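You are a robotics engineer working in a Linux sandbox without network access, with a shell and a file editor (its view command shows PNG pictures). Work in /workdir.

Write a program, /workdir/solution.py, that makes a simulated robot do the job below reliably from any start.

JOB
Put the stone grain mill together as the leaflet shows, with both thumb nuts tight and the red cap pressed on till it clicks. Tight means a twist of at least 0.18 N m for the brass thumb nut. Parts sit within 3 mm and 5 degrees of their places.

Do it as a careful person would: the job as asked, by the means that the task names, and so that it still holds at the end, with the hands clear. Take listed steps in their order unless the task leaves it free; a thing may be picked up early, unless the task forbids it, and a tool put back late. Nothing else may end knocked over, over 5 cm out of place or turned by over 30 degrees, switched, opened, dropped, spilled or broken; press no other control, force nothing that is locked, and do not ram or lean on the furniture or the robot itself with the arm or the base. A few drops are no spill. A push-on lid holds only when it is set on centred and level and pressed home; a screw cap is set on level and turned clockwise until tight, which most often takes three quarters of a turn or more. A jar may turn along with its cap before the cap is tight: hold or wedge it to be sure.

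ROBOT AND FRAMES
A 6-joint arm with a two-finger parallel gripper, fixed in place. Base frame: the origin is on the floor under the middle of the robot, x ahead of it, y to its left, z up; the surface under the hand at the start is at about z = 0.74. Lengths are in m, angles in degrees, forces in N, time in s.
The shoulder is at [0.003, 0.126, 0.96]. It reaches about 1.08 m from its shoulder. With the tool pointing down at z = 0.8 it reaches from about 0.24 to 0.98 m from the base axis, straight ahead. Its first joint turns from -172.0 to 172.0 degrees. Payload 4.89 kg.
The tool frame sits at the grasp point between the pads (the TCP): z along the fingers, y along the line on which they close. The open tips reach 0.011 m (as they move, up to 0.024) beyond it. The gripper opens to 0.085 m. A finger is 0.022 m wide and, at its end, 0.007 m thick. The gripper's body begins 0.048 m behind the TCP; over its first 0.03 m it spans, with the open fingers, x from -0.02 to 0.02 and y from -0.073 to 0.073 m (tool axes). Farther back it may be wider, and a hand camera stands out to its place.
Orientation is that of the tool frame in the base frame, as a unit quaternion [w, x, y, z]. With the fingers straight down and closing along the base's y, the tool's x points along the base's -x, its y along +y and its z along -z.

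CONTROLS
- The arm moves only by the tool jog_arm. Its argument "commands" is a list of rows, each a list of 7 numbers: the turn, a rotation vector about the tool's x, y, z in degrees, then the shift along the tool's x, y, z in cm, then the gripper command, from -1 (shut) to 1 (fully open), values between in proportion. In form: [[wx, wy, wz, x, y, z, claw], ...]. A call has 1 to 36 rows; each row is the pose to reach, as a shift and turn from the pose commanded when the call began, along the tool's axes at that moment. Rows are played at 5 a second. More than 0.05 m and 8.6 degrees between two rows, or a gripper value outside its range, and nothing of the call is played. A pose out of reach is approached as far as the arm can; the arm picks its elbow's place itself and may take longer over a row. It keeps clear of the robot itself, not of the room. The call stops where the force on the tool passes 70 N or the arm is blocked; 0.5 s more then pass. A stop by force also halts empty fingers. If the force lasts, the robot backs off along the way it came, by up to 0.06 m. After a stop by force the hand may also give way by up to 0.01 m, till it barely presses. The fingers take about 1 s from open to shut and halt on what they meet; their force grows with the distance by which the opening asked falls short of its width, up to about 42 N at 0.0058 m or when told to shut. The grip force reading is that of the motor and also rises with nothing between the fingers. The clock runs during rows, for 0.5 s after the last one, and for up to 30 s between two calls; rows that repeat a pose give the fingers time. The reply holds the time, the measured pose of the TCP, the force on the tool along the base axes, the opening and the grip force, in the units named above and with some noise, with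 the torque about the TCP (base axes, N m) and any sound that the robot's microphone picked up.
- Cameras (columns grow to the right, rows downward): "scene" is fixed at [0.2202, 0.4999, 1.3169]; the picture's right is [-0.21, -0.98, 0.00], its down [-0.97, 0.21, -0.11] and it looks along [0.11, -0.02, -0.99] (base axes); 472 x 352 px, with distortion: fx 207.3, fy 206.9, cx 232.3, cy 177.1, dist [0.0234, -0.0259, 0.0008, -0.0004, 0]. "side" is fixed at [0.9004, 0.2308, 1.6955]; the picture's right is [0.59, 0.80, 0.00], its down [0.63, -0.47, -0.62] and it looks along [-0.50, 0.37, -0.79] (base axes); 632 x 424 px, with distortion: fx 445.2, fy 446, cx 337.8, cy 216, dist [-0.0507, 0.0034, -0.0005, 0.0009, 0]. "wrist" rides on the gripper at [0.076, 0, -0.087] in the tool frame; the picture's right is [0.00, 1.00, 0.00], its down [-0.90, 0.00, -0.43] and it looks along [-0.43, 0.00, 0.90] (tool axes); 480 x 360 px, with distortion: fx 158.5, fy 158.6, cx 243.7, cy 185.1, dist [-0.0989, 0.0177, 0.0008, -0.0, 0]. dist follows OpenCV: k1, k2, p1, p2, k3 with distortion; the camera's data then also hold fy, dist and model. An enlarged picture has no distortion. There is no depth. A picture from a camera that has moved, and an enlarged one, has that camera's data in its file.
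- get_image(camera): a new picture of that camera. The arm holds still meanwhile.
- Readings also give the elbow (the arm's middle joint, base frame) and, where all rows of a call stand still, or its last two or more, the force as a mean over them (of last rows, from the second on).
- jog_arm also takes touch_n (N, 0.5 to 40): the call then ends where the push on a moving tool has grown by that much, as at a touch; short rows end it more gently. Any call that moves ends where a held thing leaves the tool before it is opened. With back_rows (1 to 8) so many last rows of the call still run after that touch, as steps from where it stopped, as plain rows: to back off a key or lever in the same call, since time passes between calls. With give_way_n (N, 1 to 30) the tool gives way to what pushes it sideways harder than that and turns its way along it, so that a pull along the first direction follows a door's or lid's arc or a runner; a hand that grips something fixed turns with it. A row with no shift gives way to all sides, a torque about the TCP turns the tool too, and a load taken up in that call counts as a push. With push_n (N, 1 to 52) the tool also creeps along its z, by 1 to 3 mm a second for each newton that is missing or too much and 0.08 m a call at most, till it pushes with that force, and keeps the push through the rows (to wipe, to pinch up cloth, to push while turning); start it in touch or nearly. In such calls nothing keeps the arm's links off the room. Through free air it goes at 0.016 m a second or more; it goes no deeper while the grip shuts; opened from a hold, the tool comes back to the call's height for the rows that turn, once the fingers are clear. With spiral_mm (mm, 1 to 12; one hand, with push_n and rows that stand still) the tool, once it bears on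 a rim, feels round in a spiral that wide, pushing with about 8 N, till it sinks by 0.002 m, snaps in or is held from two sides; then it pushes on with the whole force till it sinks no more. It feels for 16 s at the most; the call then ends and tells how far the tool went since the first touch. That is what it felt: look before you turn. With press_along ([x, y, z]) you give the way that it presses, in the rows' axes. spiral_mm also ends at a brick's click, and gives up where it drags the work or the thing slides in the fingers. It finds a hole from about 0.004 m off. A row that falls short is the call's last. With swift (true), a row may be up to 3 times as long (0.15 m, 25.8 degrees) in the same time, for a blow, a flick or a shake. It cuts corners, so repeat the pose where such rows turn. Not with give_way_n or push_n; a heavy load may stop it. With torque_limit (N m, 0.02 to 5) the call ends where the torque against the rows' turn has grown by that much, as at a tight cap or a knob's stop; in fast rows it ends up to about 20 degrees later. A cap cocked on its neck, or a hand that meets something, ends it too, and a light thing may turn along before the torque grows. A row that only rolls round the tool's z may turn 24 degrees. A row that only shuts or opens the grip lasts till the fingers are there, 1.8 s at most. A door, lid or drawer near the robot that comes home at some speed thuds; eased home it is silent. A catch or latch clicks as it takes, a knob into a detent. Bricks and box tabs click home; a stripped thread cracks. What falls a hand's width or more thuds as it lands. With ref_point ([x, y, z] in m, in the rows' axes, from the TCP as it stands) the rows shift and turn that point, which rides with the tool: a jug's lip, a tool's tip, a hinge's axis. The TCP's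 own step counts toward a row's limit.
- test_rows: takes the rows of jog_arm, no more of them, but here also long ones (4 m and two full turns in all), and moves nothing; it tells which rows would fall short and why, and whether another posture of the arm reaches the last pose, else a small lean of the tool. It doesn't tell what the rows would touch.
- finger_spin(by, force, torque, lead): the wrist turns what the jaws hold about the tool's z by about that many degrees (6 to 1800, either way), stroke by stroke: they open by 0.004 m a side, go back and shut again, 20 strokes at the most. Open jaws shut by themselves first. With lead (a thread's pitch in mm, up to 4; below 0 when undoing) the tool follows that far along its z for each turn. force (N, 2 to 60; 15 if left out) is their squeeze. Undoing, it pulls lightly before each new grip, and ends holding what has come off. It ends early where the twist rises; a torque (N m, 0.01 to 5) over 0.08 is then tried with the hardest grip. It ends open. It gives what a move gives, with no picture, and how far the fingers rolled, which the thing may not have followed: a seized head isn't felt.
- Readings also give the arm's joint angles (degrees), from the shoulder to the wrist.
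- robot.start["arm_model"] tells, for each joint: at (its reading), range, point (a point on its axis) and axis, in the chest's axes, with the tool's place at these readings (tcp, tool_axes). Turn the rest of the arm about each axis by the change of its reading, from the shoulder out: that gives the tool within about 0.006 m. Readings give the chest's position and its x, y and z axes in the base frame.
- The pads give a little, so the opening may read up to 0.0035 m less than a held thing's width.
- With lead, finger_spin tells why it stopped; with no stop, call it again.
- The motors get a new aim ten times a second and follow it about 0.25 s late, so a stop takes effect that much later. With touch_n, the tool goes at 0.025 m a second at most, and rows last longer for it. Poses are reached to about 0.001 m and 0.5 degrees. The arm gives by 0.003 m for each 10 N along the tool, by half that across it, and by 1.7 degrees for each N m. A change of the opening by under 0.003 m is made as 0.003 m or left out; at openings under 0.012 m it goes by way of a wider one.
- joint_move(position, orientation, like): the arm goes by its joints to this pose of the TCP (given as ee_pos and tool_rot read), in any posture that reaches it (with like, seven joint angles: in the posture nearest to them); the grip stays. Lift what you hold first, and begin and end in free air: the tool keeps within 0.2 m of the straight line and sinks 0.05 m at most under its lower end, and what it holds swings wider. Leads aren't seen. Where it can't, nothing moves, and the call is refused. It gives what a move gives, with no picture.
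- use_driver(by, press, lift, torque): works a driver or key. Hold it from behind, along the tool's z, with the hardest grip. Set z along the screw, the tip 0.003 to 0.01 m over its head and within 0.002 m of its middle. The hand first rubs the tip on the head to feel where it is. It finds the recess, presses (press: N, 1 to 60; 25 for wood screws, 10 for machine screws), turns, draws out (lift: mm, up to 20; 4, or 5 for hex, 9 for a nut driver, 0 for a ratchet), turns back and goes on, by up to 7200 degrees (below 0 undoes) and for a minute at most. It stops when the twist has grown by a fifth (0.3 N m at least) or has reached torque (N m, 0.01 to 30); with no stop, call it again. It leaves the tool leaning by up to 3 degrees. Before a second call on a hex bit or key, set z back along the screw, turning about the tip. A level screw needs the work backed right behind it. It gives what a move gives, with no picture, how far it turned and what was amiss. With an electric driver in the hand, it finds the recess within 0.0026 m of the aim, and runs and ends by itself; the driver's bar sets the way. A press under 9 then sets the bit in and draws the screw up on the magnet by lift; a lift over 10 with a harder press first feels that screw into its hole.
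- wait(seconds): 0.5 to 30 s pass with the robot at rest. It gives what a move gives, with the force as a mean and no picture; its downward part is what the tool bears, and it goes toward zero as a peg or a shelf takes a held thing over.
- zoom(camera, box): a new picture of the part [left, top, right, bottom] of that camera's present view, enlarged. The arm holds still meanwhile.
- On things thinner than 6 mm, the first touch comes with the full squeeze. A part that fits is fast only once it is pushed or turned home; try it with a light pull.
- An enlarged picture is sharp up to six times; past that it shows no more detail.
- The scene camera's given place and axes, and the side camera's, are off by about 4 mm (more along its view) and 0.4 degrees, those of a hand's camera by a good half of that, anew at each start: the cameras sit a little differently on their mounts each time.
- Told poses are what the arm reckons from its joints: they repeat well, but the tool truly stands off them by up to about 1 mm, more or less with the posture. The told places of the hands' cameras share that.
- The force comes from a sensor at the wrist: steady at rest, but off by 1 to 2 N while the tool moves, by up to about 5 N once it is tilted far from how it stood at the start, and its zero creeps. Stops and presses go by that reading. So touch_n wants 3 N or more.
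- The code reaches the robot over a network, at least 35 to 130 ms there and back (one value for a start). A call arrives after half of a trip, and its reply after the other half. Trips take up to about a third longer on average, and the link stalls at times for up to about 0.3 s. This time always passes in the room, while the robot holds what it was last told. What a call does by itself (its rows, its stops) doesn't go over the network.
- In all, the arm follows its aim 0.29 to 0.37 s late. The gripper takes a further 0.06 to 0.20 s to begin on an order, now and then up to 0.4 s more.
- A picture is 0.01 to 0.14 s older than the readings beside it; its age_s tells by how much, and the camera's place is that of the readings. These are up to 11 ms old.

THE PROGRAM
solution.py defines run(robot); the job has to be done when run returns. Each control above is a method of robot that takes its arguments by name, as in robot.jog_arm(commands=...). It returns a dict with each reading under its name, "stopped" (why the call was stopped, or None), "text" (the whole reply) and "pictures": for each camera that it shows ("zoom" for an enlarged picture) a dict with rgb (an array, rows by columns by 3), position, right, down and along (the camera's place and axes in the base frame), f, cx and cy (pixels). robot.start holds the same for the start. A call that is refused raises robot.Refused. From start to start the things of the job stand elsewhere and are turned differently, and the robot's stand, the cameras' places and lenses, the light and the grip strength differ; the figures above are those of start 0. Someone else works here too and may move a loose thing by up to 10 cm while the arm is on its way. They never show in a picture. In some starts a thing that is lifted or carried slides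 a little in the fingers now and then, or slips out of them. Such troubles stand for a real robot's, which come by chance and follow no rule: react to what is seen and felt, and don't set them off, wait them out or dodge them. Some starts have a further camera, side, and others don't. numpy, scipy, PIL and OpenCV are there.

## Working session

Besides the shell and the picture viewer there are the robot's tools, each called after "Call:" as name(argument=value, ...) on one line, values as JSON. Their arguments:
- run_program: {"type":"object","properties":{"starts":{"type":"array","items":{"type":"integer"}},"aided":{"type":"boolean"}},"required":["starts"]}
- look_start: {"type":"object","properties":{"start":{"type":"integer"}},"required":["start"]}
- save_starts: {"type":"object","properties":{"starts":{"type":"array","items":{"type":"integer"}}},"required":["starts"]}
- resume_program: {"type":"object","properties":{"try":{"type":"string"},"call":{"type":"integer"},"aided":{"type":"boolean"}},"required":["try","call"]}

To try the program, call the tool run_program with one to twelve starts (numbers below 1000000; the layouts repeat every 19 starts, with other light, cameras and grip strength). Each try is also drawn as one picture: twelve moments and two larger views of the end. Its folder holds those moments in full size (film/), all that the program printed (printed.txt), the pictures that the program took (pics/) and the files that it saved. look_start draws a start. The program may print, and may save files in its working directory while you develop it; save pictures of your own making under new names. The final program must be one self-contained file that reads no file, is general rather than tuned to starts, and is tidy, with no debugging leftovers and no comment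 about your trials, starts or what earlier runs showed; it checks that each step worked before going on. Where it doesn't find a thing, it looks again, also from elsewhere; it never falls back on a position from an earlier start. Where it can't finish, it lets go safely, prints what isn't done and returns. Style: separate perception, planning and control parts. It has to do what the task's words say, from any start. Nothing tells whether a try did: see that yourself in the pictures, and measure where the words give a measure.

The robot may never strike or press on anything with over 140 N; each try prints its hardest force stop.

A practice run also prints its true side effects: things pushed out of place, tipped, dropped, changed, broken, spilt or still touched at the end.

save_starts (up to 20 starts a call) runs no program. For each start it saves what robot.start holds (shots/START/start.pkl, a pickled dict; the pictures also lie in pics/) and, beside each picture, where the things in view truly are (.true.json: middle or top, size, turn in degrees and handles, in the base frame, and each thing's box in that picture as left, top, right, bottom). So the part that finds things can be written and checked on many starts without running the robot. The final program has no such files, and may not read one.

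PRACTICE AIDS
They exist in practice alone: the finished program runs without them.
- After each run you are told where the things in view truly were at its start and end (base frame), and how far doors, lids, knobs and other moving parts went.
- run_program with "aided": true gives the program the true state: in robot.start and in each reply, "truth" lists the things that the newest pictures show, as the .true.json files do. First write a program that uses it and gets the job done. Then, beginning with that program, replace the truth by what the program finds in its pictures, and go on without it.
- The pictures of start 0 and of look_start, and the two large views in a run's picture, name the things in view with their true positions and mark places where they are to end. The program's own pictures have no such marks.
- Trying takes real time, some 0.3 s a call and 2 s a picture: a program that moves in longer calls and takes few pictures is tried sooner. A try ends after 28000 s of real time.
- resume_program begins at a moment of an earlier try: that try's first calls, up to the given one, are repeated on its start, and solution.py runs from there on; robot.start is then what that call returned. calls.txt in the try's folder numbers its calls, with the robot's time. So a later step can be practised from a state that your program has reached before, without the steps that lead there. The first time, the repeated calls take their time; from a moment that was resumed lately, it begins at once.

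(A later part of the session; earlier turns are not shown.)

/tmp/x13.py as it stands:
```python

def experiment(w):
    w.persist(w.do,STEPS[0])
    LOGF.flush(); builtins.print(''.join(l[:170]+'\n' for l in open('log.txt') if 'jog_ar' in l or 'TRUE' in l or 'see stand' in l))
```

```bash
cd /workdir && cat src/c_vision.py src/d_search.py
```

```text
# ======================================================================================
# Perception: fitting a shape's edges to pictures
# ======================================================================================

class Camera:
    """What all views share: the camera's true place relative to its told place, and the colour of the board."""

    SPREAD = np.array([3 * MM] * 3 + [0.3 * DEGREE] * 3)

    def __init__(self):
        self.correction = SAME
        self.board_colour = np.array([165.0, 140.0, 105.0])


def tint(colours):
    """Brightness, redness and yellowness, as logarithms."""
    return (np.log(colours + 8) @ np.array([[1 / 3, 1, 0], [1 / 3, -1, 1], [1 / 3, 0, -1]])).astype(np.float32)


def camera_pose(picture):
    pose = shift(*picture["position"])
    pose[:3, :3] = Rotation.from_matrix(np.c_[picture["right"], picture["down"], picture["along"]]).as_matrix()
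    return pose


class View:
    """One undistorted picture, the place it was taken from, and the (body, pose) pairs that the arm held before it."""

    def __init__(self, picture, camera, blockers=()):
        self.told, self.camera, self.blockers = camera_pose(picture), camera, list(blockers)
        self.lens = np.array([[picture["f"], 0, picture["cx"]],
                              [0, picture.get("fy", picture["f"]), picture["cy"]], [0, 0, 1]])
        self.rgb = picture["rgb"].astype(np.float32)

    @property
    def pose(self):
        return self.told @ self.camera.correction

    @property
    def eye(self):
        return self.pose[:3, 3]

    @cached_property
    def slopes(self):
        """The picture's structure tensor (xx, xy, yy), as contrast per pixel."""
        smooth = cv2.GaussianBlur(self.rgb, (0, 0), 0.9)
        level = cv2.GaussianBlur(self.rgb.mean(axis=2), (0, 0), 2.5)[..., None] + 25
        dx, dy = (cv2.Sobel(smooth, cv2.CV_32F, *order, scale=1 / 8) / level for order in ((1, 0), (0, 1)))
        return np.dstack([(dx * dx).sum(axis=2), (dx * dy).sum(axis=2), (dy * dy).sum(axis=2)])

    @cached_property
    def _tints(self):
        return tint(cv2.GaussianBlur(self.rgb, (0, 0), 1.2))

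    def tints(self, pixels=None):
        """The tints of the picture, or of some pixels in it, relative to the board's."""
        return (self._tints if pixels is None else self.sample(pixels, self._tints)) - tint(self.camera.board_colour)

    def pixels(self, points, pose=None):
        local = carry(inv(self.pose if pose is None else pose), points) @ self.lens.T
        return local[..., :2] / np.maximum(local[..., 2:], 1e-3)

    def scale(self, point):
        """Pixels to the metre at a point."""
        return self.lens[0, 0] / max(carry(inv(self.pose), point)[2], 0.02)

    def sample(self, pixels, image=None):
        flat = pixels.reshape(len(pixels), -1, 2).astype(np.float32)
        values = cv2.remap(self.rgb if image is None else image, flat, None, cv2.INTER_LINEAR,
                           borderMode=cv2.BORDER_REPLICATE)
        return values.reshape(*pixels.shape[:-1], -1)

    def shows(self, points, blockers=()):
        """Which points are in the picture and not hidden."""
        pixels = self.pixels(points)
        shown = ((pixels >= 3) & (pixels < np.array(self.rgb.shape[1::-1]) - 4)).all(axis=-1)
        for body, pose in [*blockers, *self.blockers]:
            if shown.any():
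                back = inv(pose)
                shown[shown] = ~body.hides(carry(back, points[shown]), carry(back, self.eye))
        return shown


def edge_likeness(tensor, normal):
    """From 0 to 1: how plainly a structure tensor shows an edge with the given normal."""
    x, y = normal[..., 0], normal[..., 1]
    across = tensor[..., 0] * x * x + 2 * tensor[..., 1] * x * y + tensor[..., 2] * y * y
    contrast = np.sqrt(np.maximum(across - 3 * (tensor[..., 0] + tensor[..., 2] - across), 0))
    return contrast / (contrast + 0.05)


class Sighting:
    """The edge points of a model that one view should show, and where it does show them."""

    def __init__(self, view, model, pose, others=()):
        points, tangents = model.edges_from(carry(inv(pose), view.eye))
        shown = view.shows(carry(pose, points), [(model.body, pose), *others])
        self.view, self.points, self.tangents = view, points[shown], tangents[shown]
        self.found = self.normals = self.weights = None
        self.scale = view.scale(carry(pose, self.points.mean(axis=0) if shown.any() else model.body.middle))

    def __len__(self):
        return len(self.points)

    def expected(self, pose):
        pixels = self.view.pixels(carry(pose, self.points))
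        along = unit(self.view.pixels(carry(pose, self.points + 0.1 * MM * self.tangents)) - pixels)
        return pixels, np.c_[-along[:, 1], along[:, 0]]

    def slide(self, pose, reach):
        """Match the outline as a whole, moved about the picture by up to `reach` metres."""
        pixels, normals = self.expected(pose)
        span = reach * self.scale
        moves = grid(*[spaced(-span, span, max(1.0, span / 24))] * 2)
        some = slice(None, None, len(self) // 250 + 1)
        tensors = self.view.sample(pixels[some, None] + moves, self.view.slopes)
        scores = edge_likeness(tensors, normals[some, None]).mean(axis=0)
        best = moves[np.argmax(scores * (1 - 0.15 * np.sum(moves ** 2, axis=1) / span ** 2))]
        self.found, self.normals, self.weights = pixels + best, normals, np.ones(len(self))

    def seek(self, pose, span):
        """Match each point with the plainest edge within about `span` pixels across it."""
        pixels, normals = self.expected(pose)
        across = np.arange(-np.ceil(span) - 4, np.ceil(span) + 4.1, 0.5)
        width = np.clip(0.5 * MM * self.scale, 1, 3)
        along = np.linspace(-width, width, 5)[:, None, None] * np.c_[normals[:, 1], -normals[:, 0]]
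        lines = pixels[:, None] + across[:, None] * normals[:, None]
        profiles = np.mean([self.view.sample(lines + offset[:, None]) for offset in along], axis=0)
        contrast = norm(gaussian_filter1d(profiles, 1.6, axis=1, order=1), axis=2) * 2
        contrast /= profiles.mean(axis=(1, 2))[:, None] + 25
        peaks = (contrast >= np.roll(contrast, 1, 1)) & (contrast > np.roll(contrast, -1, 1))
        peaks &= np.abs(across) < span + 1.5
        best = np.argmax(peaks * np.sqrt(contrast) * np.exp(-0.5 * (across / span) ** 2), axis=1)
        rows = np.arange(len(self))
        left, middle, right = (contrast[rows, np.clip(best + k, 0, len(across) - 1)] for k in (-1, 0, 1))
        offsets = across[best] + 0.25 * (right - left) / np.maximum(2 * middle - left - right, 1e-9)
        self.weights = peaks[rows, best] * middle ** 2 / (middle ** 2 + 0.04 ** 2)
        self.found, self.normals = pixels + np.where(self.weights > 0, offsets, 0)[:, None] * normals, normals

    def misses(self, pose, seen_from=None):
        return np.sum((self.view.pixels(carry(pose, self.points), seen_from) - self.found) * self.normals, axis=1)

    def apart(self, first, second):
        """How far apart, in metres, the outlines of two poses lie in the picture."""
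        pixels, normals = self.expected(first)
        return np.sqrt(np.mean(np.sum((self.expected(second)[0] - pixels) * normals, axis=1) ** 2)) / self.scale

    def common_errors(self):
        """How the misses change with errors that the whole outline shares: two small shifts and a swelling."""
        offsets = self.found - self.found.mean(axis=0)
        swelling = np.sum(offsets * self.normals, axis=1) / norm(offsets, axis=1).mean()
        return np.vstack([0.08 * self.normals.T, 0.15 * swelling]) * MM * self.scale

    def support(self, pose):
        """For each point, from 0 to 1: how well the picture bears it out."""
        pixels, normals = self.expected(pose)
        across = np.array([-1, -0.5, 0, 0.5, 1])[:, None] * max(0.7, 0.3 * MM * self.scale)
        tensors = self.view.sample(pixels[:, None] + across * normals[:, None], self.view.slopes)
        return edge_likeness(tensors, normals[:, None]).max(axis=1)


def leeway(x, y, z, roll, pitch, yaw):
    """How far a pose may be off: three shifts in mm and three turns in degrees."""
    return np.array([x * MM, y * MM, z * MM, roll * DEGREE, pitch * DEGREE, yaw * DEGREE]) + 1e-7


def adjust(sightings, pose, belief, spread, pivot, tolerance, camera):
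    """Weighted least squares for a pose, and for the camera's correction if a camera is given."""
    probes = [nudge(step) for step in np.eye(6) * 1e-5]
    spread = np.r_[spread, camera.SPREAD] if camera else spread
    for _ in range(3):
        frame = pose @ pivot
        strayed = step_between(belief @ pivot, frame)
        if camera:
            strayed = np.r_[strayed, step_between(SAME, camera.correction)]
        matrix, vector = np.diag(spread ** -2.0), -strayed / spread ** 2
        for sighting in sightings:
            misses = sighting.misses(pose)
            moved = [sighting.misses(frame @ probe @ inv(pivot)) for probe in probes]
            if camera:
                moved += [sighting.misses(pose, sighting.view.pose @ probe) for probe in probes]
            slopes, common = (np.array(moved) - misses) / 1e-5, sighting.common_errors()
            weights = sighting.weights / (1 + (misses / tolerance) ** 2) ** 2 * min(1, 60 / len(sighting)) / 0.5 ** 2
            shared = np.linalg.solve((common * weights) @ common.T + np.eye(3), common * weights)
            gains = slopes * weights - (slopes * weights) @ common.T @ shared
            matrix += gains @ slopes.T
            vector -= gains @ misses
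        step = np.linalg.solve(matrix, vector)
        pose = frame @ nudge(step[:6]) @ inv(pivot)
        if camera:
            camera.correction = camera.correction @ nudge(step[6:])
    return pose


def fit(model, pose, views, spread, reach=0.0, pivot=SAME, others=(), camera=None):
    """The pose near the given one that best explains the views, and its support from 0 to 1.

    The pose strays from the given one by about `spread`, in the frame `pivot` of the model.
    The outline is first sought within `reach` metres. `others` are (body, pose) pairs that may hide it.
    The support is NaN where the views show too little of the model.
    """
    belief = pose

    def sight():
        return [seen for seen in (Sighting(view, model, pose, others) for view in views) if len(seen) >= 12]

    if reach:
        sightings = sight()
        for sighting in sightings:
            sighting.slide(pose, reach)
        pose = adjust(sightings, pose, belief, spread, pivot, 50.0, camera)
    sightings = sight()
    if not sightings:
        return pose, np.nan
    for span in (4.0, 3.0, 2.0, 1.5, 1.5):
        for sighting in sightings:
            sighting.seek(pose, span)
        pose = adjust(sightings, pose, belief, spread, pivot, span, camera)
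    return pose, float(np.concatenate([sighting.support(pose) for sighting in sightings]).mean())


# ======================================================================================
# Perception: searching pictures for shapes that rest on level ground
# ======================================================================================

# Middle and spread of brightness, redness and yellowness, as in View.tints.
PAINTS = {
    "beech": ((-0.2, 0.12, 0.15), (0.25, 0.055, 0.08)),
    "black": ((-0.88, -0.06, -0.17), (0.25, 0.06, 0.08)),
    "board": ((0.0, 0.0, 0.0), (0.25, 0.05, 0.06)),
    "brass": ((-0.4, 0.12, 0.49), (0.35, 0.09, 0.13)),
    "bronze": ((-0.5, 0.2, 0.31), (0.35, 0.07, 0.11)),
    "copper": ((-0.85, 0.46, 0.1), (0.3, 0.16, 0.1)),
    "mirror": ((-0.3, 0.05, 0.0), (0.4, 0.1, 0.13)),
    "paper": ((0.05, -0.09, -0.17), (0.25, 0.05, 0.04)),
    "red": ((-0.55, 0.69, -0.08), (0.25, 0.16, 0.07)),
    "steel": ((0.0, -0.1, -0.19), (0.35, 0.06, 0.07)),
    "stone": ((-0.03, -0.09, -0.17), (0.25, 0.04, 0.045)),
    "walnut": ((-0.75, 0.19, 0.02), (0.2, 0.07, 0.08)),
    "white": ((0.28, -0.11, -0.17), (0.14, 0.04, 0.04)),
}


def paint_likeness(tints, paint):
    middle, spread = np.array(PAINTS[paint], np.float32)
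    return 1 / (1 + (np.sum(((tints - middle) / spread) ** 2, axis=-1) / 6) ** 2)


def shown_paint(paint, pose):
    """Polished steel mirrors the wood round it while it stands upright, and else the grey ceiling."""
    return "steel" if paint == "mirror" and pose[2, 2] < 0.95 else paint


def paint_support(model, pose, views, others=()):
    """From 0 to 1: how well the views show the model's paints where the pose puts them."""
    likeness = [np.zeros(1)]
    for paint, points in model.dabs:
        points = carry(pose, points)
        for view in views:
            shown = points[view.shows(points, [(model.body, pose), *others])]
            if len(shown):
                likeness.append(paint_likeness(view.tints(view.pixels(shown)), shown_paint(paint, pose)))
    return np.concatenate(likeness).mean()


@lru_cache(maxsize=None)
def outline_from_above(model, rest):
    """Points and directions of the edges that show from above when a model lies in one of its rests."""
    pose = model.rests[rest]
    points, tangents = model.edges_from(carry(inv(pose), 10 * UP))
    eyes = carry(inv(pose), np.array([[1, 0, 3], [0, 1, 3], [-1, 0, 3], [0, -1, 3]]))
    tangents = tangents @ pose[:3, :3].T
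    shown = (np.sum([model.body.hides(points, eye) for eye in eyes], axis=0) <= 1) & (np.abs(tangents[:, 2]) < 0.9)
    some = np.flatnonzero(shown)[::shown.sum() // 100 + 1]
    return carry(pose, points[some]), np.arctan2(tangents[some, 1], tangents[some, 0])


@lru_cache(maxsize=None)
def paints_from_above(model, rest):
    """(paint, point) pairs on the faces that show from above when a model lies in one of its rests."""
    pose, dabs = model.rests[rest], []
    up = pose[2, :3]
    for solid in model.body.solids:
        if solid.paint in PAINTS:
            points = solid.skin(max(1.5 * MM, model.body.radius / 30))
            points = points[~model.body.hides(points, 10 * up) & (solid.distance(points + MM * up) > 0.5 * MM)]
            for aside in np.vstack([pose[:2, :3], -pose[:2, :3]]) * 1.2 * MM:
                points = points[solid.crosses(points + aside + 0.01 * up, points + aside - 0.01 * up, 0)]
            some = np.random.default_rng(0).permutation(carry(pose, points))[:20]
            dabs += [(shown_paint(solid.paint, pose), point) for point in some]
    return dabs


def heights_in(view, solids):
    """For each pixel of a view, the height of the topmost of some (body, pose) pairs that it shows; else 0."""
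    heights = np.zeros(view.rgb.shape[:2], np.float32)
    for body, pose in solids:
        points = carry(pose, body.skin(3 * MM))
        pixels = np.round(view.pixels(points)).astype(int)
        inside = ((pixels >= 0) & (pixels < heights.shape[::-1])).all(axis=1)
        np.maximum.at(heights, tuple(pixels[inside].T[::-1]), points[inside, 2])
    return cv2.morphologyEx(heights, cv2.MORPH_CLOSE, np.ones((7, 7)))


class Evidence:
    """Maps, over one view, of edges that run in given level directions, of paints, and of known things' heights."""

    DIRECTIONS = 8

    def __init__(self, view, blur, known):
        self.view, self.maps, self.blur = view, {}, blur
        rows, columns = view.rgb.shape[:2]
        self.pixels = grid(np.arange(columns), np.arange(rows)).reshape(rows, columns, 2).astype(np.float32)
        coarse = self.pixels[3::6, 3::6]
        rays = np.dstack([coarse, np.ones(coarse.shape[:2])]).reshape(-1, 3) @ inv(view.lens).T
        clear = view.shows(carry(view.pose, 0.25 * rays)).reshape(coarse.shape[:2]).astype(np.float32)
        self.maps["seen"] = cv2.resize(cv2.erode(clear, np.ones((3, 3))), (columns, rows))
        self.tints, self.heights = view.tints(), heights_in(view, known)

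    def __getitem__(self, key):
        if key not in self.maps:
            likeness = paint_likeness(self.tints, key) if key in PAINTS else self._edges(key)
            self.maps[key] = likeness.astype(np.float32) * self.maps["seen"]
        return self.maps[key]

    def _edges(self, direction):
        angle = direction * np.pi / self.DIRECTIONS
        vanishing = self.view.lens @ self.view.pose[:3, :3].T @ [np.cos(angle), np.sin(angle), 0]
        along = unit(vanishing[:2] - self.pixels * vanishing[2])
        likeness = edge_likeness(self.view.slopes, along[..., ::-1] * [-1, 1])
        return cv2.dilate(likeness.astype(np.float32), np.ones((self.blur, self.blur)))


class Mosaic:
    """The evidence of several views, laid over each other on level grids above a patch of ground.

    What lies under or behind one of the known (body, pose) pairs counts as unseen.
    """

    def __init__(self, views, low, high, ground, cell=2 * MM, known=()):
        self.low, self.ground, self.cell, self.layers = np.array(low), ground, cell, {}
        self.size = np.ceil((np.array(high) - low) / cell).astype(int)
        blurs = [cell * view.lens[0, 0] / (view.eye[2] - ground) for view in views]
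        self.evidence = [Evidence(view, 2 * max(1, round(blur / 2)) + 1, known) for view, blur in zip(views, blurs)]

    def _total(self, key, level):
        corner = shift(*self.low, self.ground + 2 * self.cell * level)
        total = np.zeros(self.size[::-1], np.float32)
        for evidence in self.evidence:
            onto = evidence.view.lens @ (inv(evidence.view.pose) @ corner)[:3, [0, 1, 3]] * [self.cell, self.cell, 1]
            uncovered = evidence[key] * (evidence.heights < corner[2, 3] + 2 * MM)
            total += cv2.warpPerspective(uncovered, onto, tuple(self.size), flags=cv2.WARP_INVERSE_MAP | 1)
        return total

    def _layer(self, key, height):
        level = round(height / (2 * self.cell))
        if ("seen", level) not in self.layers:
            self.layers["seen", level] = self._total("seen", level) + 0.3
        if (key, level) not in self.layers:
            self.layers[key, level] = (self._total(key, level) + 0.05) / self.layers["seen", level]
        return self.layers[key, level]

    def _mean(self, keys, points):
        """For each cell, the mean evidence at the points as they lie around it."""
        total = np.zeros(self.size[::-1], np.float32)
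        for key, point in zip(keys, points):
            x, y = np.clip(np.round(point[:2] / self.cell).astype(int), 1 - self.size, self.size - 1)
            total[max(-y, 0):self.size[1] - max(y, 0), max(-x, 0):self.size[0] - max(x, 0)] += \
                self._layer(key, point[2])[max(y, 0):self.size[1] + min(y, 0), max(x, 0):self.size[0] + min(x, 0)]
        return total / len(points) if len(points) else total + 1

    def likely_poses(self, model, rest, count, yaws=None, lift=0.0):
        """The poses in which a model in one of its rests, `lift` above the ground, agrees best with the evidence."""
        points, angles = outline_from_above(model, rest)
        dabs = paints_from_above(model, rest)
        middle = points.mean(axis=0) * [1, 1, 0]
        period = model.period if np.allclose(np.abs(model.rests[rest][2, 2]), 1) else 360
        gap = min(1.8 * self.cell / norm((points - middle)[:, :2], axis=1).max() / DEGREE, 10)
        peaks = []
        for yaw in spaced(*(yaws or (0, period)), gap):
            pose = turn("z", yaw) @ shift(*lift * UP - middle)
            directions = np.round((angles / np.pi + yaw / 180) * Evidence.DIRECTIONS).astype(int) % Evidence.DIRECTIONS
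            scores = self._mean(directions, carry(pose, points))
            scores *= self._mean([paint for paint, _ in dabs], [carry(pose, point) for _, point in dabs]) + 0.1
            for _ in range(count):
                _, score, _, cell = cv2.minMaxLoc(scores)
                cv2.circle(scores, cell, 5, 0, -1)
                peaks.append((score, shift(*self.low + self.cell * np.array(cell), self.ground) @ pose))
        poses = []
        for _, pose in sorted(peaks, key=lambda peak: -peak[0]):
            placed = carry(pose, points)
            twins = [other @ turn("z", angle) for other in poses for angle in range(0, 360, period or 360)]
            if all(norm(placed - carry(twin, points), axis=1).mean() > 6 * self.cell for twin in twins):
                poses.append(pose)
                if len(poses) == count:
                    break
        return [pose @ model.rests[rest] for pose in poses]
```

```bash
cd /workdir && cat dev/feat2.py; echo ------; cat dev/bench2.py; echo -----; cat dev/offline.py; echo ----; cat dev/log.py; echo ----; cat dev/x13.py; cat dev/feat.py
```

```text
import pickle,glob,numpy as np,collections
C={}
for f in glob.glob('/tmp/feat_*.pkl'): C.update(pickle.load(open(f,'rb')))
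REV={'sleeve','white ring','casing','bridge bar','bed stone'}
def good(name,tilt,d):
    dt=abs(d['tilt']-tilt)
    if name in REV: dt=min(dt,abs(180-d['tilt']-tilt))
    return d['d']<.0045 and dt<15
def tell(name,d): return d['s']>(.35 if name=='spindle' else .2)
def report(plain,score,verbose=True):
    res=collections.Counter();M=[];nf=0
    for i in sorted(C):
        run,name,tilt,L=C[i]
        ok=[d for d in L if d['poss'] and tell(name,d) and plain(name,d)]
        g=max([d for d in ok if good(name,tilt,d)],key=lambda d:score(name,d),default=None)
        b=max(ok,key=lambda d:score(name,d),default=None); f=max([d for d in ok if d['d']>.02],key=lambda d:score(name,d),default=None)
        r='none' if b is None else 'good' if good(name,tilt,b) else 'near' if b['d']<.02 else 'FALSE'
        res[r]+=1; nf+=f is not None
        s=lambda d:'-' if d is None else f"{score(name,d):.2f} e{d['e']:.2f} sil{d['sil']:.2f} p{d['p']:.2f} in{d['inner']:.2f} h{d['halo']:.2f} low{d['low']*1e3:.0f} d{d['d']*1e3:.0f} t{d['tilt']:.0f} {'' if d['poss'] else 'IMP'}"
        if verbose and (r!='good' or verbose>1 and f is not None):
            g=g or max([d for d in L if good(name,tilt,d)],key=lambda d:score(name,d),default=None)
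            print(i,run[-7:],name[:8],tilt,r,'|G',s(g),'|B',s(b if r!='good' else f))
    print(dict(res),'cases with a false candidate',nf)
if __name__=='__main__':
    report(lambda n,d:d['e']+d['w']+.1*(n=='spindle')>.5 and d['p']>.25,lambda n,d:d['e']+d['w']+.3*d['p'])
    for name in sorted({c[1] for c in C.values()}):
        G=[max([d for d in c[3] if good(name,c[2],d)],key=lambda d:d['e']+.3*d['p'],default=None) for c in C.values() if c[1]==name]
        F=[max([d for d in c[3] if d['d']>.02 and d['poss'] and tell(name,d) and d['p']>.25],key=lambda d:d['e']+.3*d['p'],default=None) for c in C.values() if c[1]==name]
        q=lambda A,k,ps:'/'.join('%.2f'%x for x in np.percentile([d[k] for d in A if d],ps)) if any(A) else '-'
        print(f"{name:13}",'G',*[f"{k} {q(G,k,(0,50))}" for k in('e','sil','p','inner')],'halo',q(G,'halo',(50,100)),'| F',sum(map(bool,F)),*[f"{k} {q(F,k,(50,100))}" for k in('e','sil','p','inner')],'halo',q(F,'halo',(0,50)))
------
import sys
exec(open('/workdir/dev/bench.py').read().split("\nif __name__")[0])
k,K,tag=int(sys.argv[1]),int(sys.argv[2]),sys.argv[3]
B=pickle.load(open('/workdir/dev/bench.pkl','rb'));OUT=[]
cv2.setNumThreads(1)
for i,(c,P,tilt,ns) in enumerate(B):
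    if i%K!=k or len(sys.argv)>4 and str(i) not in sys.argv[4:]: continue
    D,V=loadrun(c['run']);A=restore(D,c['n']);S=A.scene;vs=[V[n] for n in ns]
    th=[t for t in S.missing if t.model.name==c['name']][0];last=th.middle*[1,1,0]+S.ground*UP
    F=[];_f=S._finds
    def f(*a):
        r=_f(*a);F.extend(r);return r
    S._finds=f
    t0=time.process_time();S.search(vs,[th],last);dt=time.process_time()-t0
    res='MISS' if th.missing else 'ok' if norm(th.middle-P)<.01 else 'FALSE'
    tl=0 if th.missing else angle_between(th.pose[:3,2],UP)
    th.missing=True
    R=[(f.pose,f.edges,f.paint,f.shown,S._is_possible(f),norm(carry(f.pose,f.model.body.middle)-P)) for f in F if f.score>.3]
    sc=lambda r:np.nan_to_num(r[1])+.3*r[2]
    g=max([r for r in R if r[5]<.008],key=sc,default=None);b=max([r for r in R if r[5]>.02 and r[4] and r[3]>.2],key=sc,default=None)
    s=lambda r:'-' if r is None else f"e{r[1]:.2f} p{r[2]:.2f} s{r[3]:.2f} {'' if r[4] else 'IMPOSSIBLE'}"
    print(i,c['run'],c['name'],tilt,res,'%.0f'%tl,'| true',s(g),'| false',s(b),'' if b is None else (carry(inv(S.board.pose)@b[0],th.model.body.middle)*1e3).round(),'%.0fs'%dt,flush=True)
    OUT.append((i,R))
pickle.dump(OUT,open(f'/tmp/bench_{tag}_{k}.pkl','wb'))
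-----
exec(open('/workdir/dev/lib.py').read())
import json
def loadpics(run,cam):
    V={}
    for f in glob.glob(f'/workdir/runs/{run}/pics/*_zoom.png'):
        n=int(f.split('/')[-1].split('_')[0]); p=json.load(open(f[:-3]+'json')); p['rgb']=cv2.imread(f)[...,::-1]
        T=camera_pose(p)@inv(LENS)
        V[n]=(p,T)
    class L(dict):
        def view(s,n,w=OPEN):
            p,T=s[n]; v=View(p,cam,[(hand_body(w),T)]); v.n=n; return v
    return L(V)
def calibrated(run):
    sc=Scene(); P=loadpics(run,sc.camera); ns=sorted(P)
    sc.board.missing=True
    sc.find_board([P.view(n) for n in ns[:3]],np.array([0,0.126,0]))
    views=[P.view(n) for n in ns[3:10]]
    sc.refit_board(views,5); sc.search(views,[sc.stand]); sc.calibrate([P.view(n) for n in ns[10:15]]); sc.refit_board(views,0)
    sc.find_leaflet(views); sc.search(views,[sc.holder]); sc.search(views,sc.missing)
    return sc,P
def cached(run):
    sc=Scene(); P=loadpics(run,sc.camera); c,b,L=pickle.load(open(f'/tmp/{run}.pkl','rb')); sc.camera.correction,sc.camera.board_colour=c,b
    for t,l in zip((*sc.fixtures,sc.stand,sc.holder,*sc.parts),L): t.put(l)
    return sc,P
def build(sc,upto):
    used=[]
    for st in STEPS[:upto]:
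        t=next(t for t in sc.parts if t.model is st.model and t not in used); used.append(t); t.put(sc.stand.pose@st.place,sc.stand)
def ff(f): return f"e{f.edges:.2f} p{f.paint:.2f} s{f.shown:.2f} mid {carry(f.pose,f.model.body.middle)*1e3} axis {f.pose[:3,2]}"
----


# ---------------------------------------------------------------- dev logging
import pickle, time, traceback, re
np.set_printoptions(precision=2, suppress=True, linewidth=200)
import builtins,sys
LOGF=open('log.txt','w')
def print(*a,**k):
    k.pop('file',None); builtins.print(*a,file=LOGF,flush=True,**k)
    if a and str(a[0]).startswith(('!!!','END','Not done','Traceback')): builtins.print(*a)
W=None; TRUTH={}; NPIC=[0]; OV=[]
TN={'beech mill stand':STAND,'bronze bush':BUSH,'flat-sided bed stone':BED,'steel spindle':SPINDLE,'white spacer ring':RING,'round runner stone':RUNNER,'beech casing':CASING,'copper hopper':HOPPER,'dark bridge bar':BRIDGE,'black crank':CRANK,'flour catcher':DRAWER,'black sleeve':SLEEVE,'brass thumb nut':NUT,'red spindle cap':CAP}
def fmt(P): return f"{P[:3,3]*1e3} yaw {heading(P):.1f} tilt {angle_between(P[:3,2],UP):.1f}"
def stepf(a,b): return step_between(a,b)*[1e3,1e3,1e3,57.3,57.3,57.3]
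class Spy:
    def __init__(s,r): s.r=r; s.start=r.start; s.Refused=r.Refused; s.n=0
    def __getattr__(s,k):
        f=getattr(s.r,k)
        def g(**a):
            o=f(**a); s.n+=1
            if k=='zoom': NPIC[0]=s.n; TRUTH['last']=o.get('truth',[])
            extra={x:y for x,y in a.items() if x!='commands'}
            snd=re.findall(r'heard[^\n]*',o['text'])
            if snd or k not in('zoom',) and (k!='jog_arm' or 'push_n' in a or o.get('stopped')):
                st=o.get('stopped'); st='touch' if st and 'as much as was asked' in st else st
                hp=(inv(W.scene.stand.pose)@shift(*o['ee_pos'])@shift(*W.arm.pose[:3,:3]@W.held.local[:3,3]))[:3,3]*1e3 if W.held and k!='zoom' else ''
                print(f"    #{s.n} {k[:6]} {list(extra.values())} {st} at{hp} F={np.array(o.get('mean force',o.get('ft_force')))} T={np.array(o.get('ft_torque'))} w={o.get('grip_width',0)*1e3:.1f} {snd or ''}")
                if k=='finger_spin': print('      tool z',(o['ee_pos'][2]-W.scene.ground)*1e3,[l for l in o['text'].split('\n') if 'roll' in l])
            if k=='jog_arm' and not o.get('stopped'):
                r=a['commands'][-1]; e=stepf(W.arm.aim@nudge(np.r_[np.array(r[3:6])/100,np.array(r[:3])*DEGREE]),shift(*o['ee_pos'])@nudge(np.r_[0,0,0,Rotation.from_quat(np.roll(o['tool_rot'],-1)).as_rotvec()]))
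                if np.abs(e).max()>3 and 'push_n' not in a: print('  SHORT',s.n,len(a['commands']),e,o['text'].replace('\n',' | ')[:900])
            return o
        return g
_examine=examine
QUIET=[0];REV=[0]
def examine(model,pose,views,spreads,*a,**k):
    f=_examine(model,pose,views,spreads,*a,**k)
    if QUIET[0]==1 and REV[0] and (f.shown>.4 and f.score<.6 or model is STAND): print(f"    review {model.name} e{f.edges:.2f} p{f.paint:.2f} s{f.shown:.2f}")
    if not QUIET[0]:
        print(f"    see {model.name} #{NPIC[0]} e{f.edges:.2f} p{f.paint:.2f} s{f.shown:.2f} d{stepf(pose@shift(*model.body.middle),f.pose@shift(*model.body.middle))}") if model not in Scene.LOOKALIKES or a[:1] else 0
        OV.append((NPIC[0],model.name,f.pose,pose,[v.n for v in views]))
    return f
_improve=improve
def improve(find,views,*a,**k):
    QUIET[0]+=1; f=_improve(find,views,*a,**k); QUIET[0]-=1
    if not QUIET[0] and f is not find:
        m=shift(*f.model.body.middle); print(f"    improved {f.model.name} e{f.edges:.2f} p{f.paint:.2f} s{f.shown:.2f} d{stepf(find.pose@m,f.pose@m)}"); OV.append((NPIC[0],f.model.name,f.pose,find.pose,[v.n for v in views]))
    return f
VIEWS={}
def wrap(cls,name,quiet=False,after=None,say=True):
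    f=getattr(cls,name)
    def g(self,*a,**k):
        if say: print(f"{name} {[getattr(getattr(x,'model',None),'name','') for x in a if hasattr(x,'model')]} #{W.arm.robot.n} t={W.arm.reading['t']:.0f}")
        QUIET[0]+=quiet; REV[0]=name=='review'
        try: r=f(self,*a,**k)
        finally: QUIET[0]-=quiet; REV[0]=0
        if after: after(self,r,*a)
        return r
    setattr(cls,name,g)
_rg=Worker.regroup
def rg(w): print('!!! SETBACK',w.setback,f'#{w.arm.robot.n}'); _rg(w)
Worker.regroup=rg
def a_look(w,v,*a):
    v.n=NPIC[0]; VIEWS[v.n]=(v.told,v.lens,cv2.imencode('.jpg',v.rgb.astype('u1'),[1,97])[1],w.arm.pose,w.arm.width)
def a_survey(w,r): print('  cam',stepf(SAME,w.scene.camera.correction),'stand',fmt(w.scene.stand.pose),'missing',[t.model.name for t in w.scene.missing])
def a_pick(w,r,t,s): print('  held',t.model.name,'hold',HOLDS[t.model].index(w.hold),'w %.1f'%(w.arm.width*1e3),'lean %.0f'%np.degrees(np.arcsin(w.arm.pose[2,0])),'F',w.arm.force)
def a_lower(w,r,st): print('  LOWER',w.held.model.name,'gap %.1f'%((w.held.pose-st.poses[0])[2,3]*1e3),'in stand',fmt(inv(w.scene.stand.pose)@w.held.pose),'F',w.arm.force)
def a_align(a,r,tool,p):
    if W.held: print('  trim err',(carry(a.pose,p)-carry(tool,p))*1e3,stepf(tool,a.pose)[3:])
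def a_inspect(w,r,st):
    L=inv(w.scene.stand.pose)@r; m=min((stepf(st.place,p) for p in st.model.turned(L,2)),key=lambda s:norm(s[3:])); print('  INSPECT',st.model.name,m)
    T=TRUTH['last']; S=[t for t in T if 'stand' in t['name']]
    for t in T if S else []:
        d=carry(inv(shift(*S[0]['centre'][:2],S[0]['foot_top_z'][0])@turn('z',S[0]['yaw'])),np.array(t['centre']))*1e3
        if TN.get(t['name']) is st.model and norm(np.array(t['centre'])-carry(r,st.model.body.middle))<.03: print('  TRUE',t['name'],d.round(1),'foot',round((t['foot_top_z'][0]-S[0]['foot_top_z'][0])*1e3),'yaw',t['yaw']-S[0]['yaw'],'tilt',t['tilt'],'| stand',S[0]['centre'],S[0]['yaw'])
def a_review(sc,r,*a):
    if not r: print('  review missing',[t.model.name for t in sc.missing])
_mh=Worker.measure_held
def mh(w):
    l=w.held.local; r=_mh(w); T=[t for t in TRUTH['last'] if TN.get(t['name']) is w.held.model and norm(t['centre']-w.held.middle)<.03]; P=w.grip.pinch
    print('    in hand','SLID'*r,'d',stepf(P,w.held.local@inv(l)@P),*[f"true-believed {(w.arm.pose@P)[:3,:3].T@(t['centre']-w.held.middle)*1e3} tilt {t['tilt']}/{angle_between(w.held.pose[:3,2],UP):.1f}" for t in T]); return r
Worker.measure_held=mh
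wrap(Worker,'look',after=a_look,say=False); wrap(Worker,'survey',True,a_survey); _fm=Worker.find_missing
def fm(w):
    M=w.scene.missing
    if M:
        STATES[w.arm.robot.n]=snap(w); t0=time.process_time()
        print('find_missing',[t.model.name for t in M],f'#{w.arm.robot.n}'); QUIET[0]+=1; REV[0]=0
        try: _fm(w)
        finally: QUIET[0]-=1
        for t in M:
            print('  ',t.model.name,'STILL MISSING' if t.missing else 'found '+fmt(shift(z=-w.scene.ground)@t.pose@shift(*t.model.body.middle)),'cpu %.0f'%(time.process_time()-t0),[(x['centre'],x['tilt']) for x in TRUTH['last'] if TN.get(x['name']) is t.model])
            if not t.missing: OV.append((NPIC[0],t.model.name,t.pose,t.pose,sorted(VIEWS)[-3:]))
Worker.find_missing=fm
wrap(Worker,'pick',after=a_pick); wrap(Worker,'set_down'); wrap(Worker,'put_away'); wrap(Worker,'abandon'); wrap(Assembler,'inspect',after=a_inspect); wrap(Assembler,'place'); wrap(Assembler,'spin_nut'); wrap(Assembler,'press_cap'); wrap(Assembler,'push_drawer'); wrap(Assembler,'shift_stand'); wrap(Scene,'review',True,a_review,False)
wrap(Worker,'lower',after=a_lower,say=False); wrap(Arm,'trim',after=a_align,say=False); wrap(Assembler,'do')
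_init=Worker.__init__
def init(self,robot):
    global W
    W=self; _init(self,robot)
Worker.__init__=init
STATES={}
def snap(w):
    sc=w.scene; ths=(*sc.fixtures,sc.stand,sc.holder,*sc.parts)
    return dict(things=[(t.local,'stand' if t.bearer is sc.stand else 'arm' if t.bearer else None,t.missing,t.tumbled) for t in ths],reading={k:v for k,v in w.arm.reading.items() if k not in('pictures','truth')},aim=w.arm.aim,opening=w.arm.opening,
        placed={STEPS.index(k):sc.parts.index(v) for k,v in w.placed.items()},fast=[STEPS.index(k) for k in w.fast],grip=(w.grip.pinch,w.grip.seen,w.grip.edges) if w.held else None,hold=HOLDS[w.held.model].index(w.hold) if w.held else None,cam=(sc.camera.correction,sc.camera.board_colour))
for nm in ('do','place','pick','inspect'):
    def mk(f):
        def g(self,*a,**k):
            STATES[self.arm.robot.n]=snap(self); return f(self,*a,**k)
        return g
    setattr(Assembler,nm,mk(getattr(Assembler,nm)))
_run=run
def run(robot):
    t0=time.time()
    try: _run(Spy(robot))
    except Exception: print(traceback.format_exc(limit=-3))
    print('END real %.0f s, cpu %.0f, sim %.0f s, calls %d'%(time.time()-t0,time.process_time(),W.arm.reading['t'],W.arm.robot.n))
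    pickle.dump(dict(views=VIEWS,ov=OV,states={**STATES,'end':snap(W)},start=W.arm.robot.start,cam=(W.scene.camera.correction,W.scene.camera.board_colour)),open('dbg.pkl','wb'))
----

# forced drops while carrying
RNG=[];PLAN={};LEFT=[None]
_g=Worker.grasp
def g_(w,thing,seat):
    _g(w,thing,seat)
    if not RNG:
        RNG.append(np.random.default_rng(int(w.arm.robot.start['pictures']['wrist']['rgb'].sum())))
        for i in RNG[0].choice(15,5,replace=False,p=np.array([1,3,1,3,2,1,1,1,2,2,2,2,2,3,2])/28): PLAN[w.scene.parts[i]]=int(RNG[0].integers(3,17))
    LEFT[0]=PLAN.pop(thing,None)
Worker.grasp=g_
_f=Arm.follow
def f_(a,poses,rest=2,**guard):
    if a.loaded and LEFT[0] is not None and len(poses):
        if len(poses)<LEFT[0]: LEFT[0]-=len(poses)
        else:
            k=LEFT[0]; LEFT[0]=None
            rows=[a._row(p) for p in poses[:k]]; a.opening=min(W.hold.width+12*MM,OPEN)
            rows+=[a._row(p) for p in (poses+poses[-1:]*3)[k:k+3]]
            a.loaded=False; a.reading=a._call('jog_arm',commands=rows); a.aim=a.pose
            print('!!! FORCED DROP',W.held.model.name,(inv(W.scene.stand.pose)@W.held.pose)[:3,3]*1e3)
            raise Dropped('forced')
    return _f(a,poses,rest,**guard)
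Arm.follow=f_
exec(open('/workdir/dev/bench.py').read().split("\nif __name__")[0])
cv2.setNumThreads(1)
def feats(S,model,pose,vs,others):
    sup=[];sil=[];halo=[];inner=[];shown=0
    paints={shown_paint(p,pose) for p,_ in model.dabs}
    like=lambda v,pts: np.max([paint_likeness(v.tints(v.pixels(carry(pose,pts))),p) for p in paints],axis=0)
    for v in vs:
        s=Sighting(v,model,pose,others); shown=max(shown,len(s))
        if len(s)<12: continue
        eye=carry(inv(pose),v.eye); u=s.support(pose); sup.append(u)
        aside=unit(np.cross(s.points-eye,s.tangents))
        for side in (1,-1):
            free=~model.body.hides(2*(s.points+side*aside*.8*MM)-eye,eye)
            if free.any():
                sil.append(u[free]); halo.append(like(v,s.points[free]+side*aside[free]*2.5*MM)); inner.append(like(v,s.points[free]-side*aside[free]*1.5*MM))
    m=lambda a:float(np.concatenate(a).mean()) if a else 0.
    f=Find(model,pose,m(sup),paint_support(model,pose,vs,others),shown/sum(len(e[0]) for e in model.edges))
    g=S._gaps(f); names={t:t.model.name for t in g}
    return dict(pose=pose,e=f.edges,p=f.paint,s=f.shown,sil=m(sil),halo=m(halo),inner=m(inner),poss=S._is_possible(f),w=S._weighed(f).edges-f.edges,
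        gaps={names[t]:(g[t].min(),np.mean(g[t]<0),np.mean(g[t]<-2*MM)) for t in g if g[t].min()<.012},low=carry(pose,model.body.skin(5*MM))[:,2].min()-S.ground)
if __name__=='__main__':
    k,K=int(sys.argv[1]),int(sys.argv[2])
    B=pickle.load(open('/workdir/dev/bench.pkl','rb'));R=dict(sum([pickle.load(open(f,'rb')) for f in glob.glob('/tmp/bench_[ab]_*.pkl')],[]));OUT={}
    for i in sorted(R):
        if i%K!=k: continue
        c,P,tilt,ns=B[i];D,V=loadrun(c['run']);S=restore(D,c['n']).scene;vs=[V[n] for n in ns]
        th=[t for t in S.missing if t.model.name==c['name']][0];others=S.hiding(S.holder);L=[];done=[]
        for r in sorted(R[i],key=lambda r:-(np.nan_to_num(r[1])+.3*r[2])):
            if not(r[1]>.33 and r[2]>.15 and r[3]>.1) or any(np.abs(r[0]-p).max()<1e-4 for p in done): continue
            done.append(r[0]);d=feats(S,th.model,r[0],vs,others);d['d']=r[5];d['tilt']=angle_between(r[0][:3,2],UP);L.append(d)
        OUT[i]=(c['run'],c['name'],tilt,L)
    pickle.dump(OUT,open(f'/tmp/feat_{k}.pkl','wb'))
```

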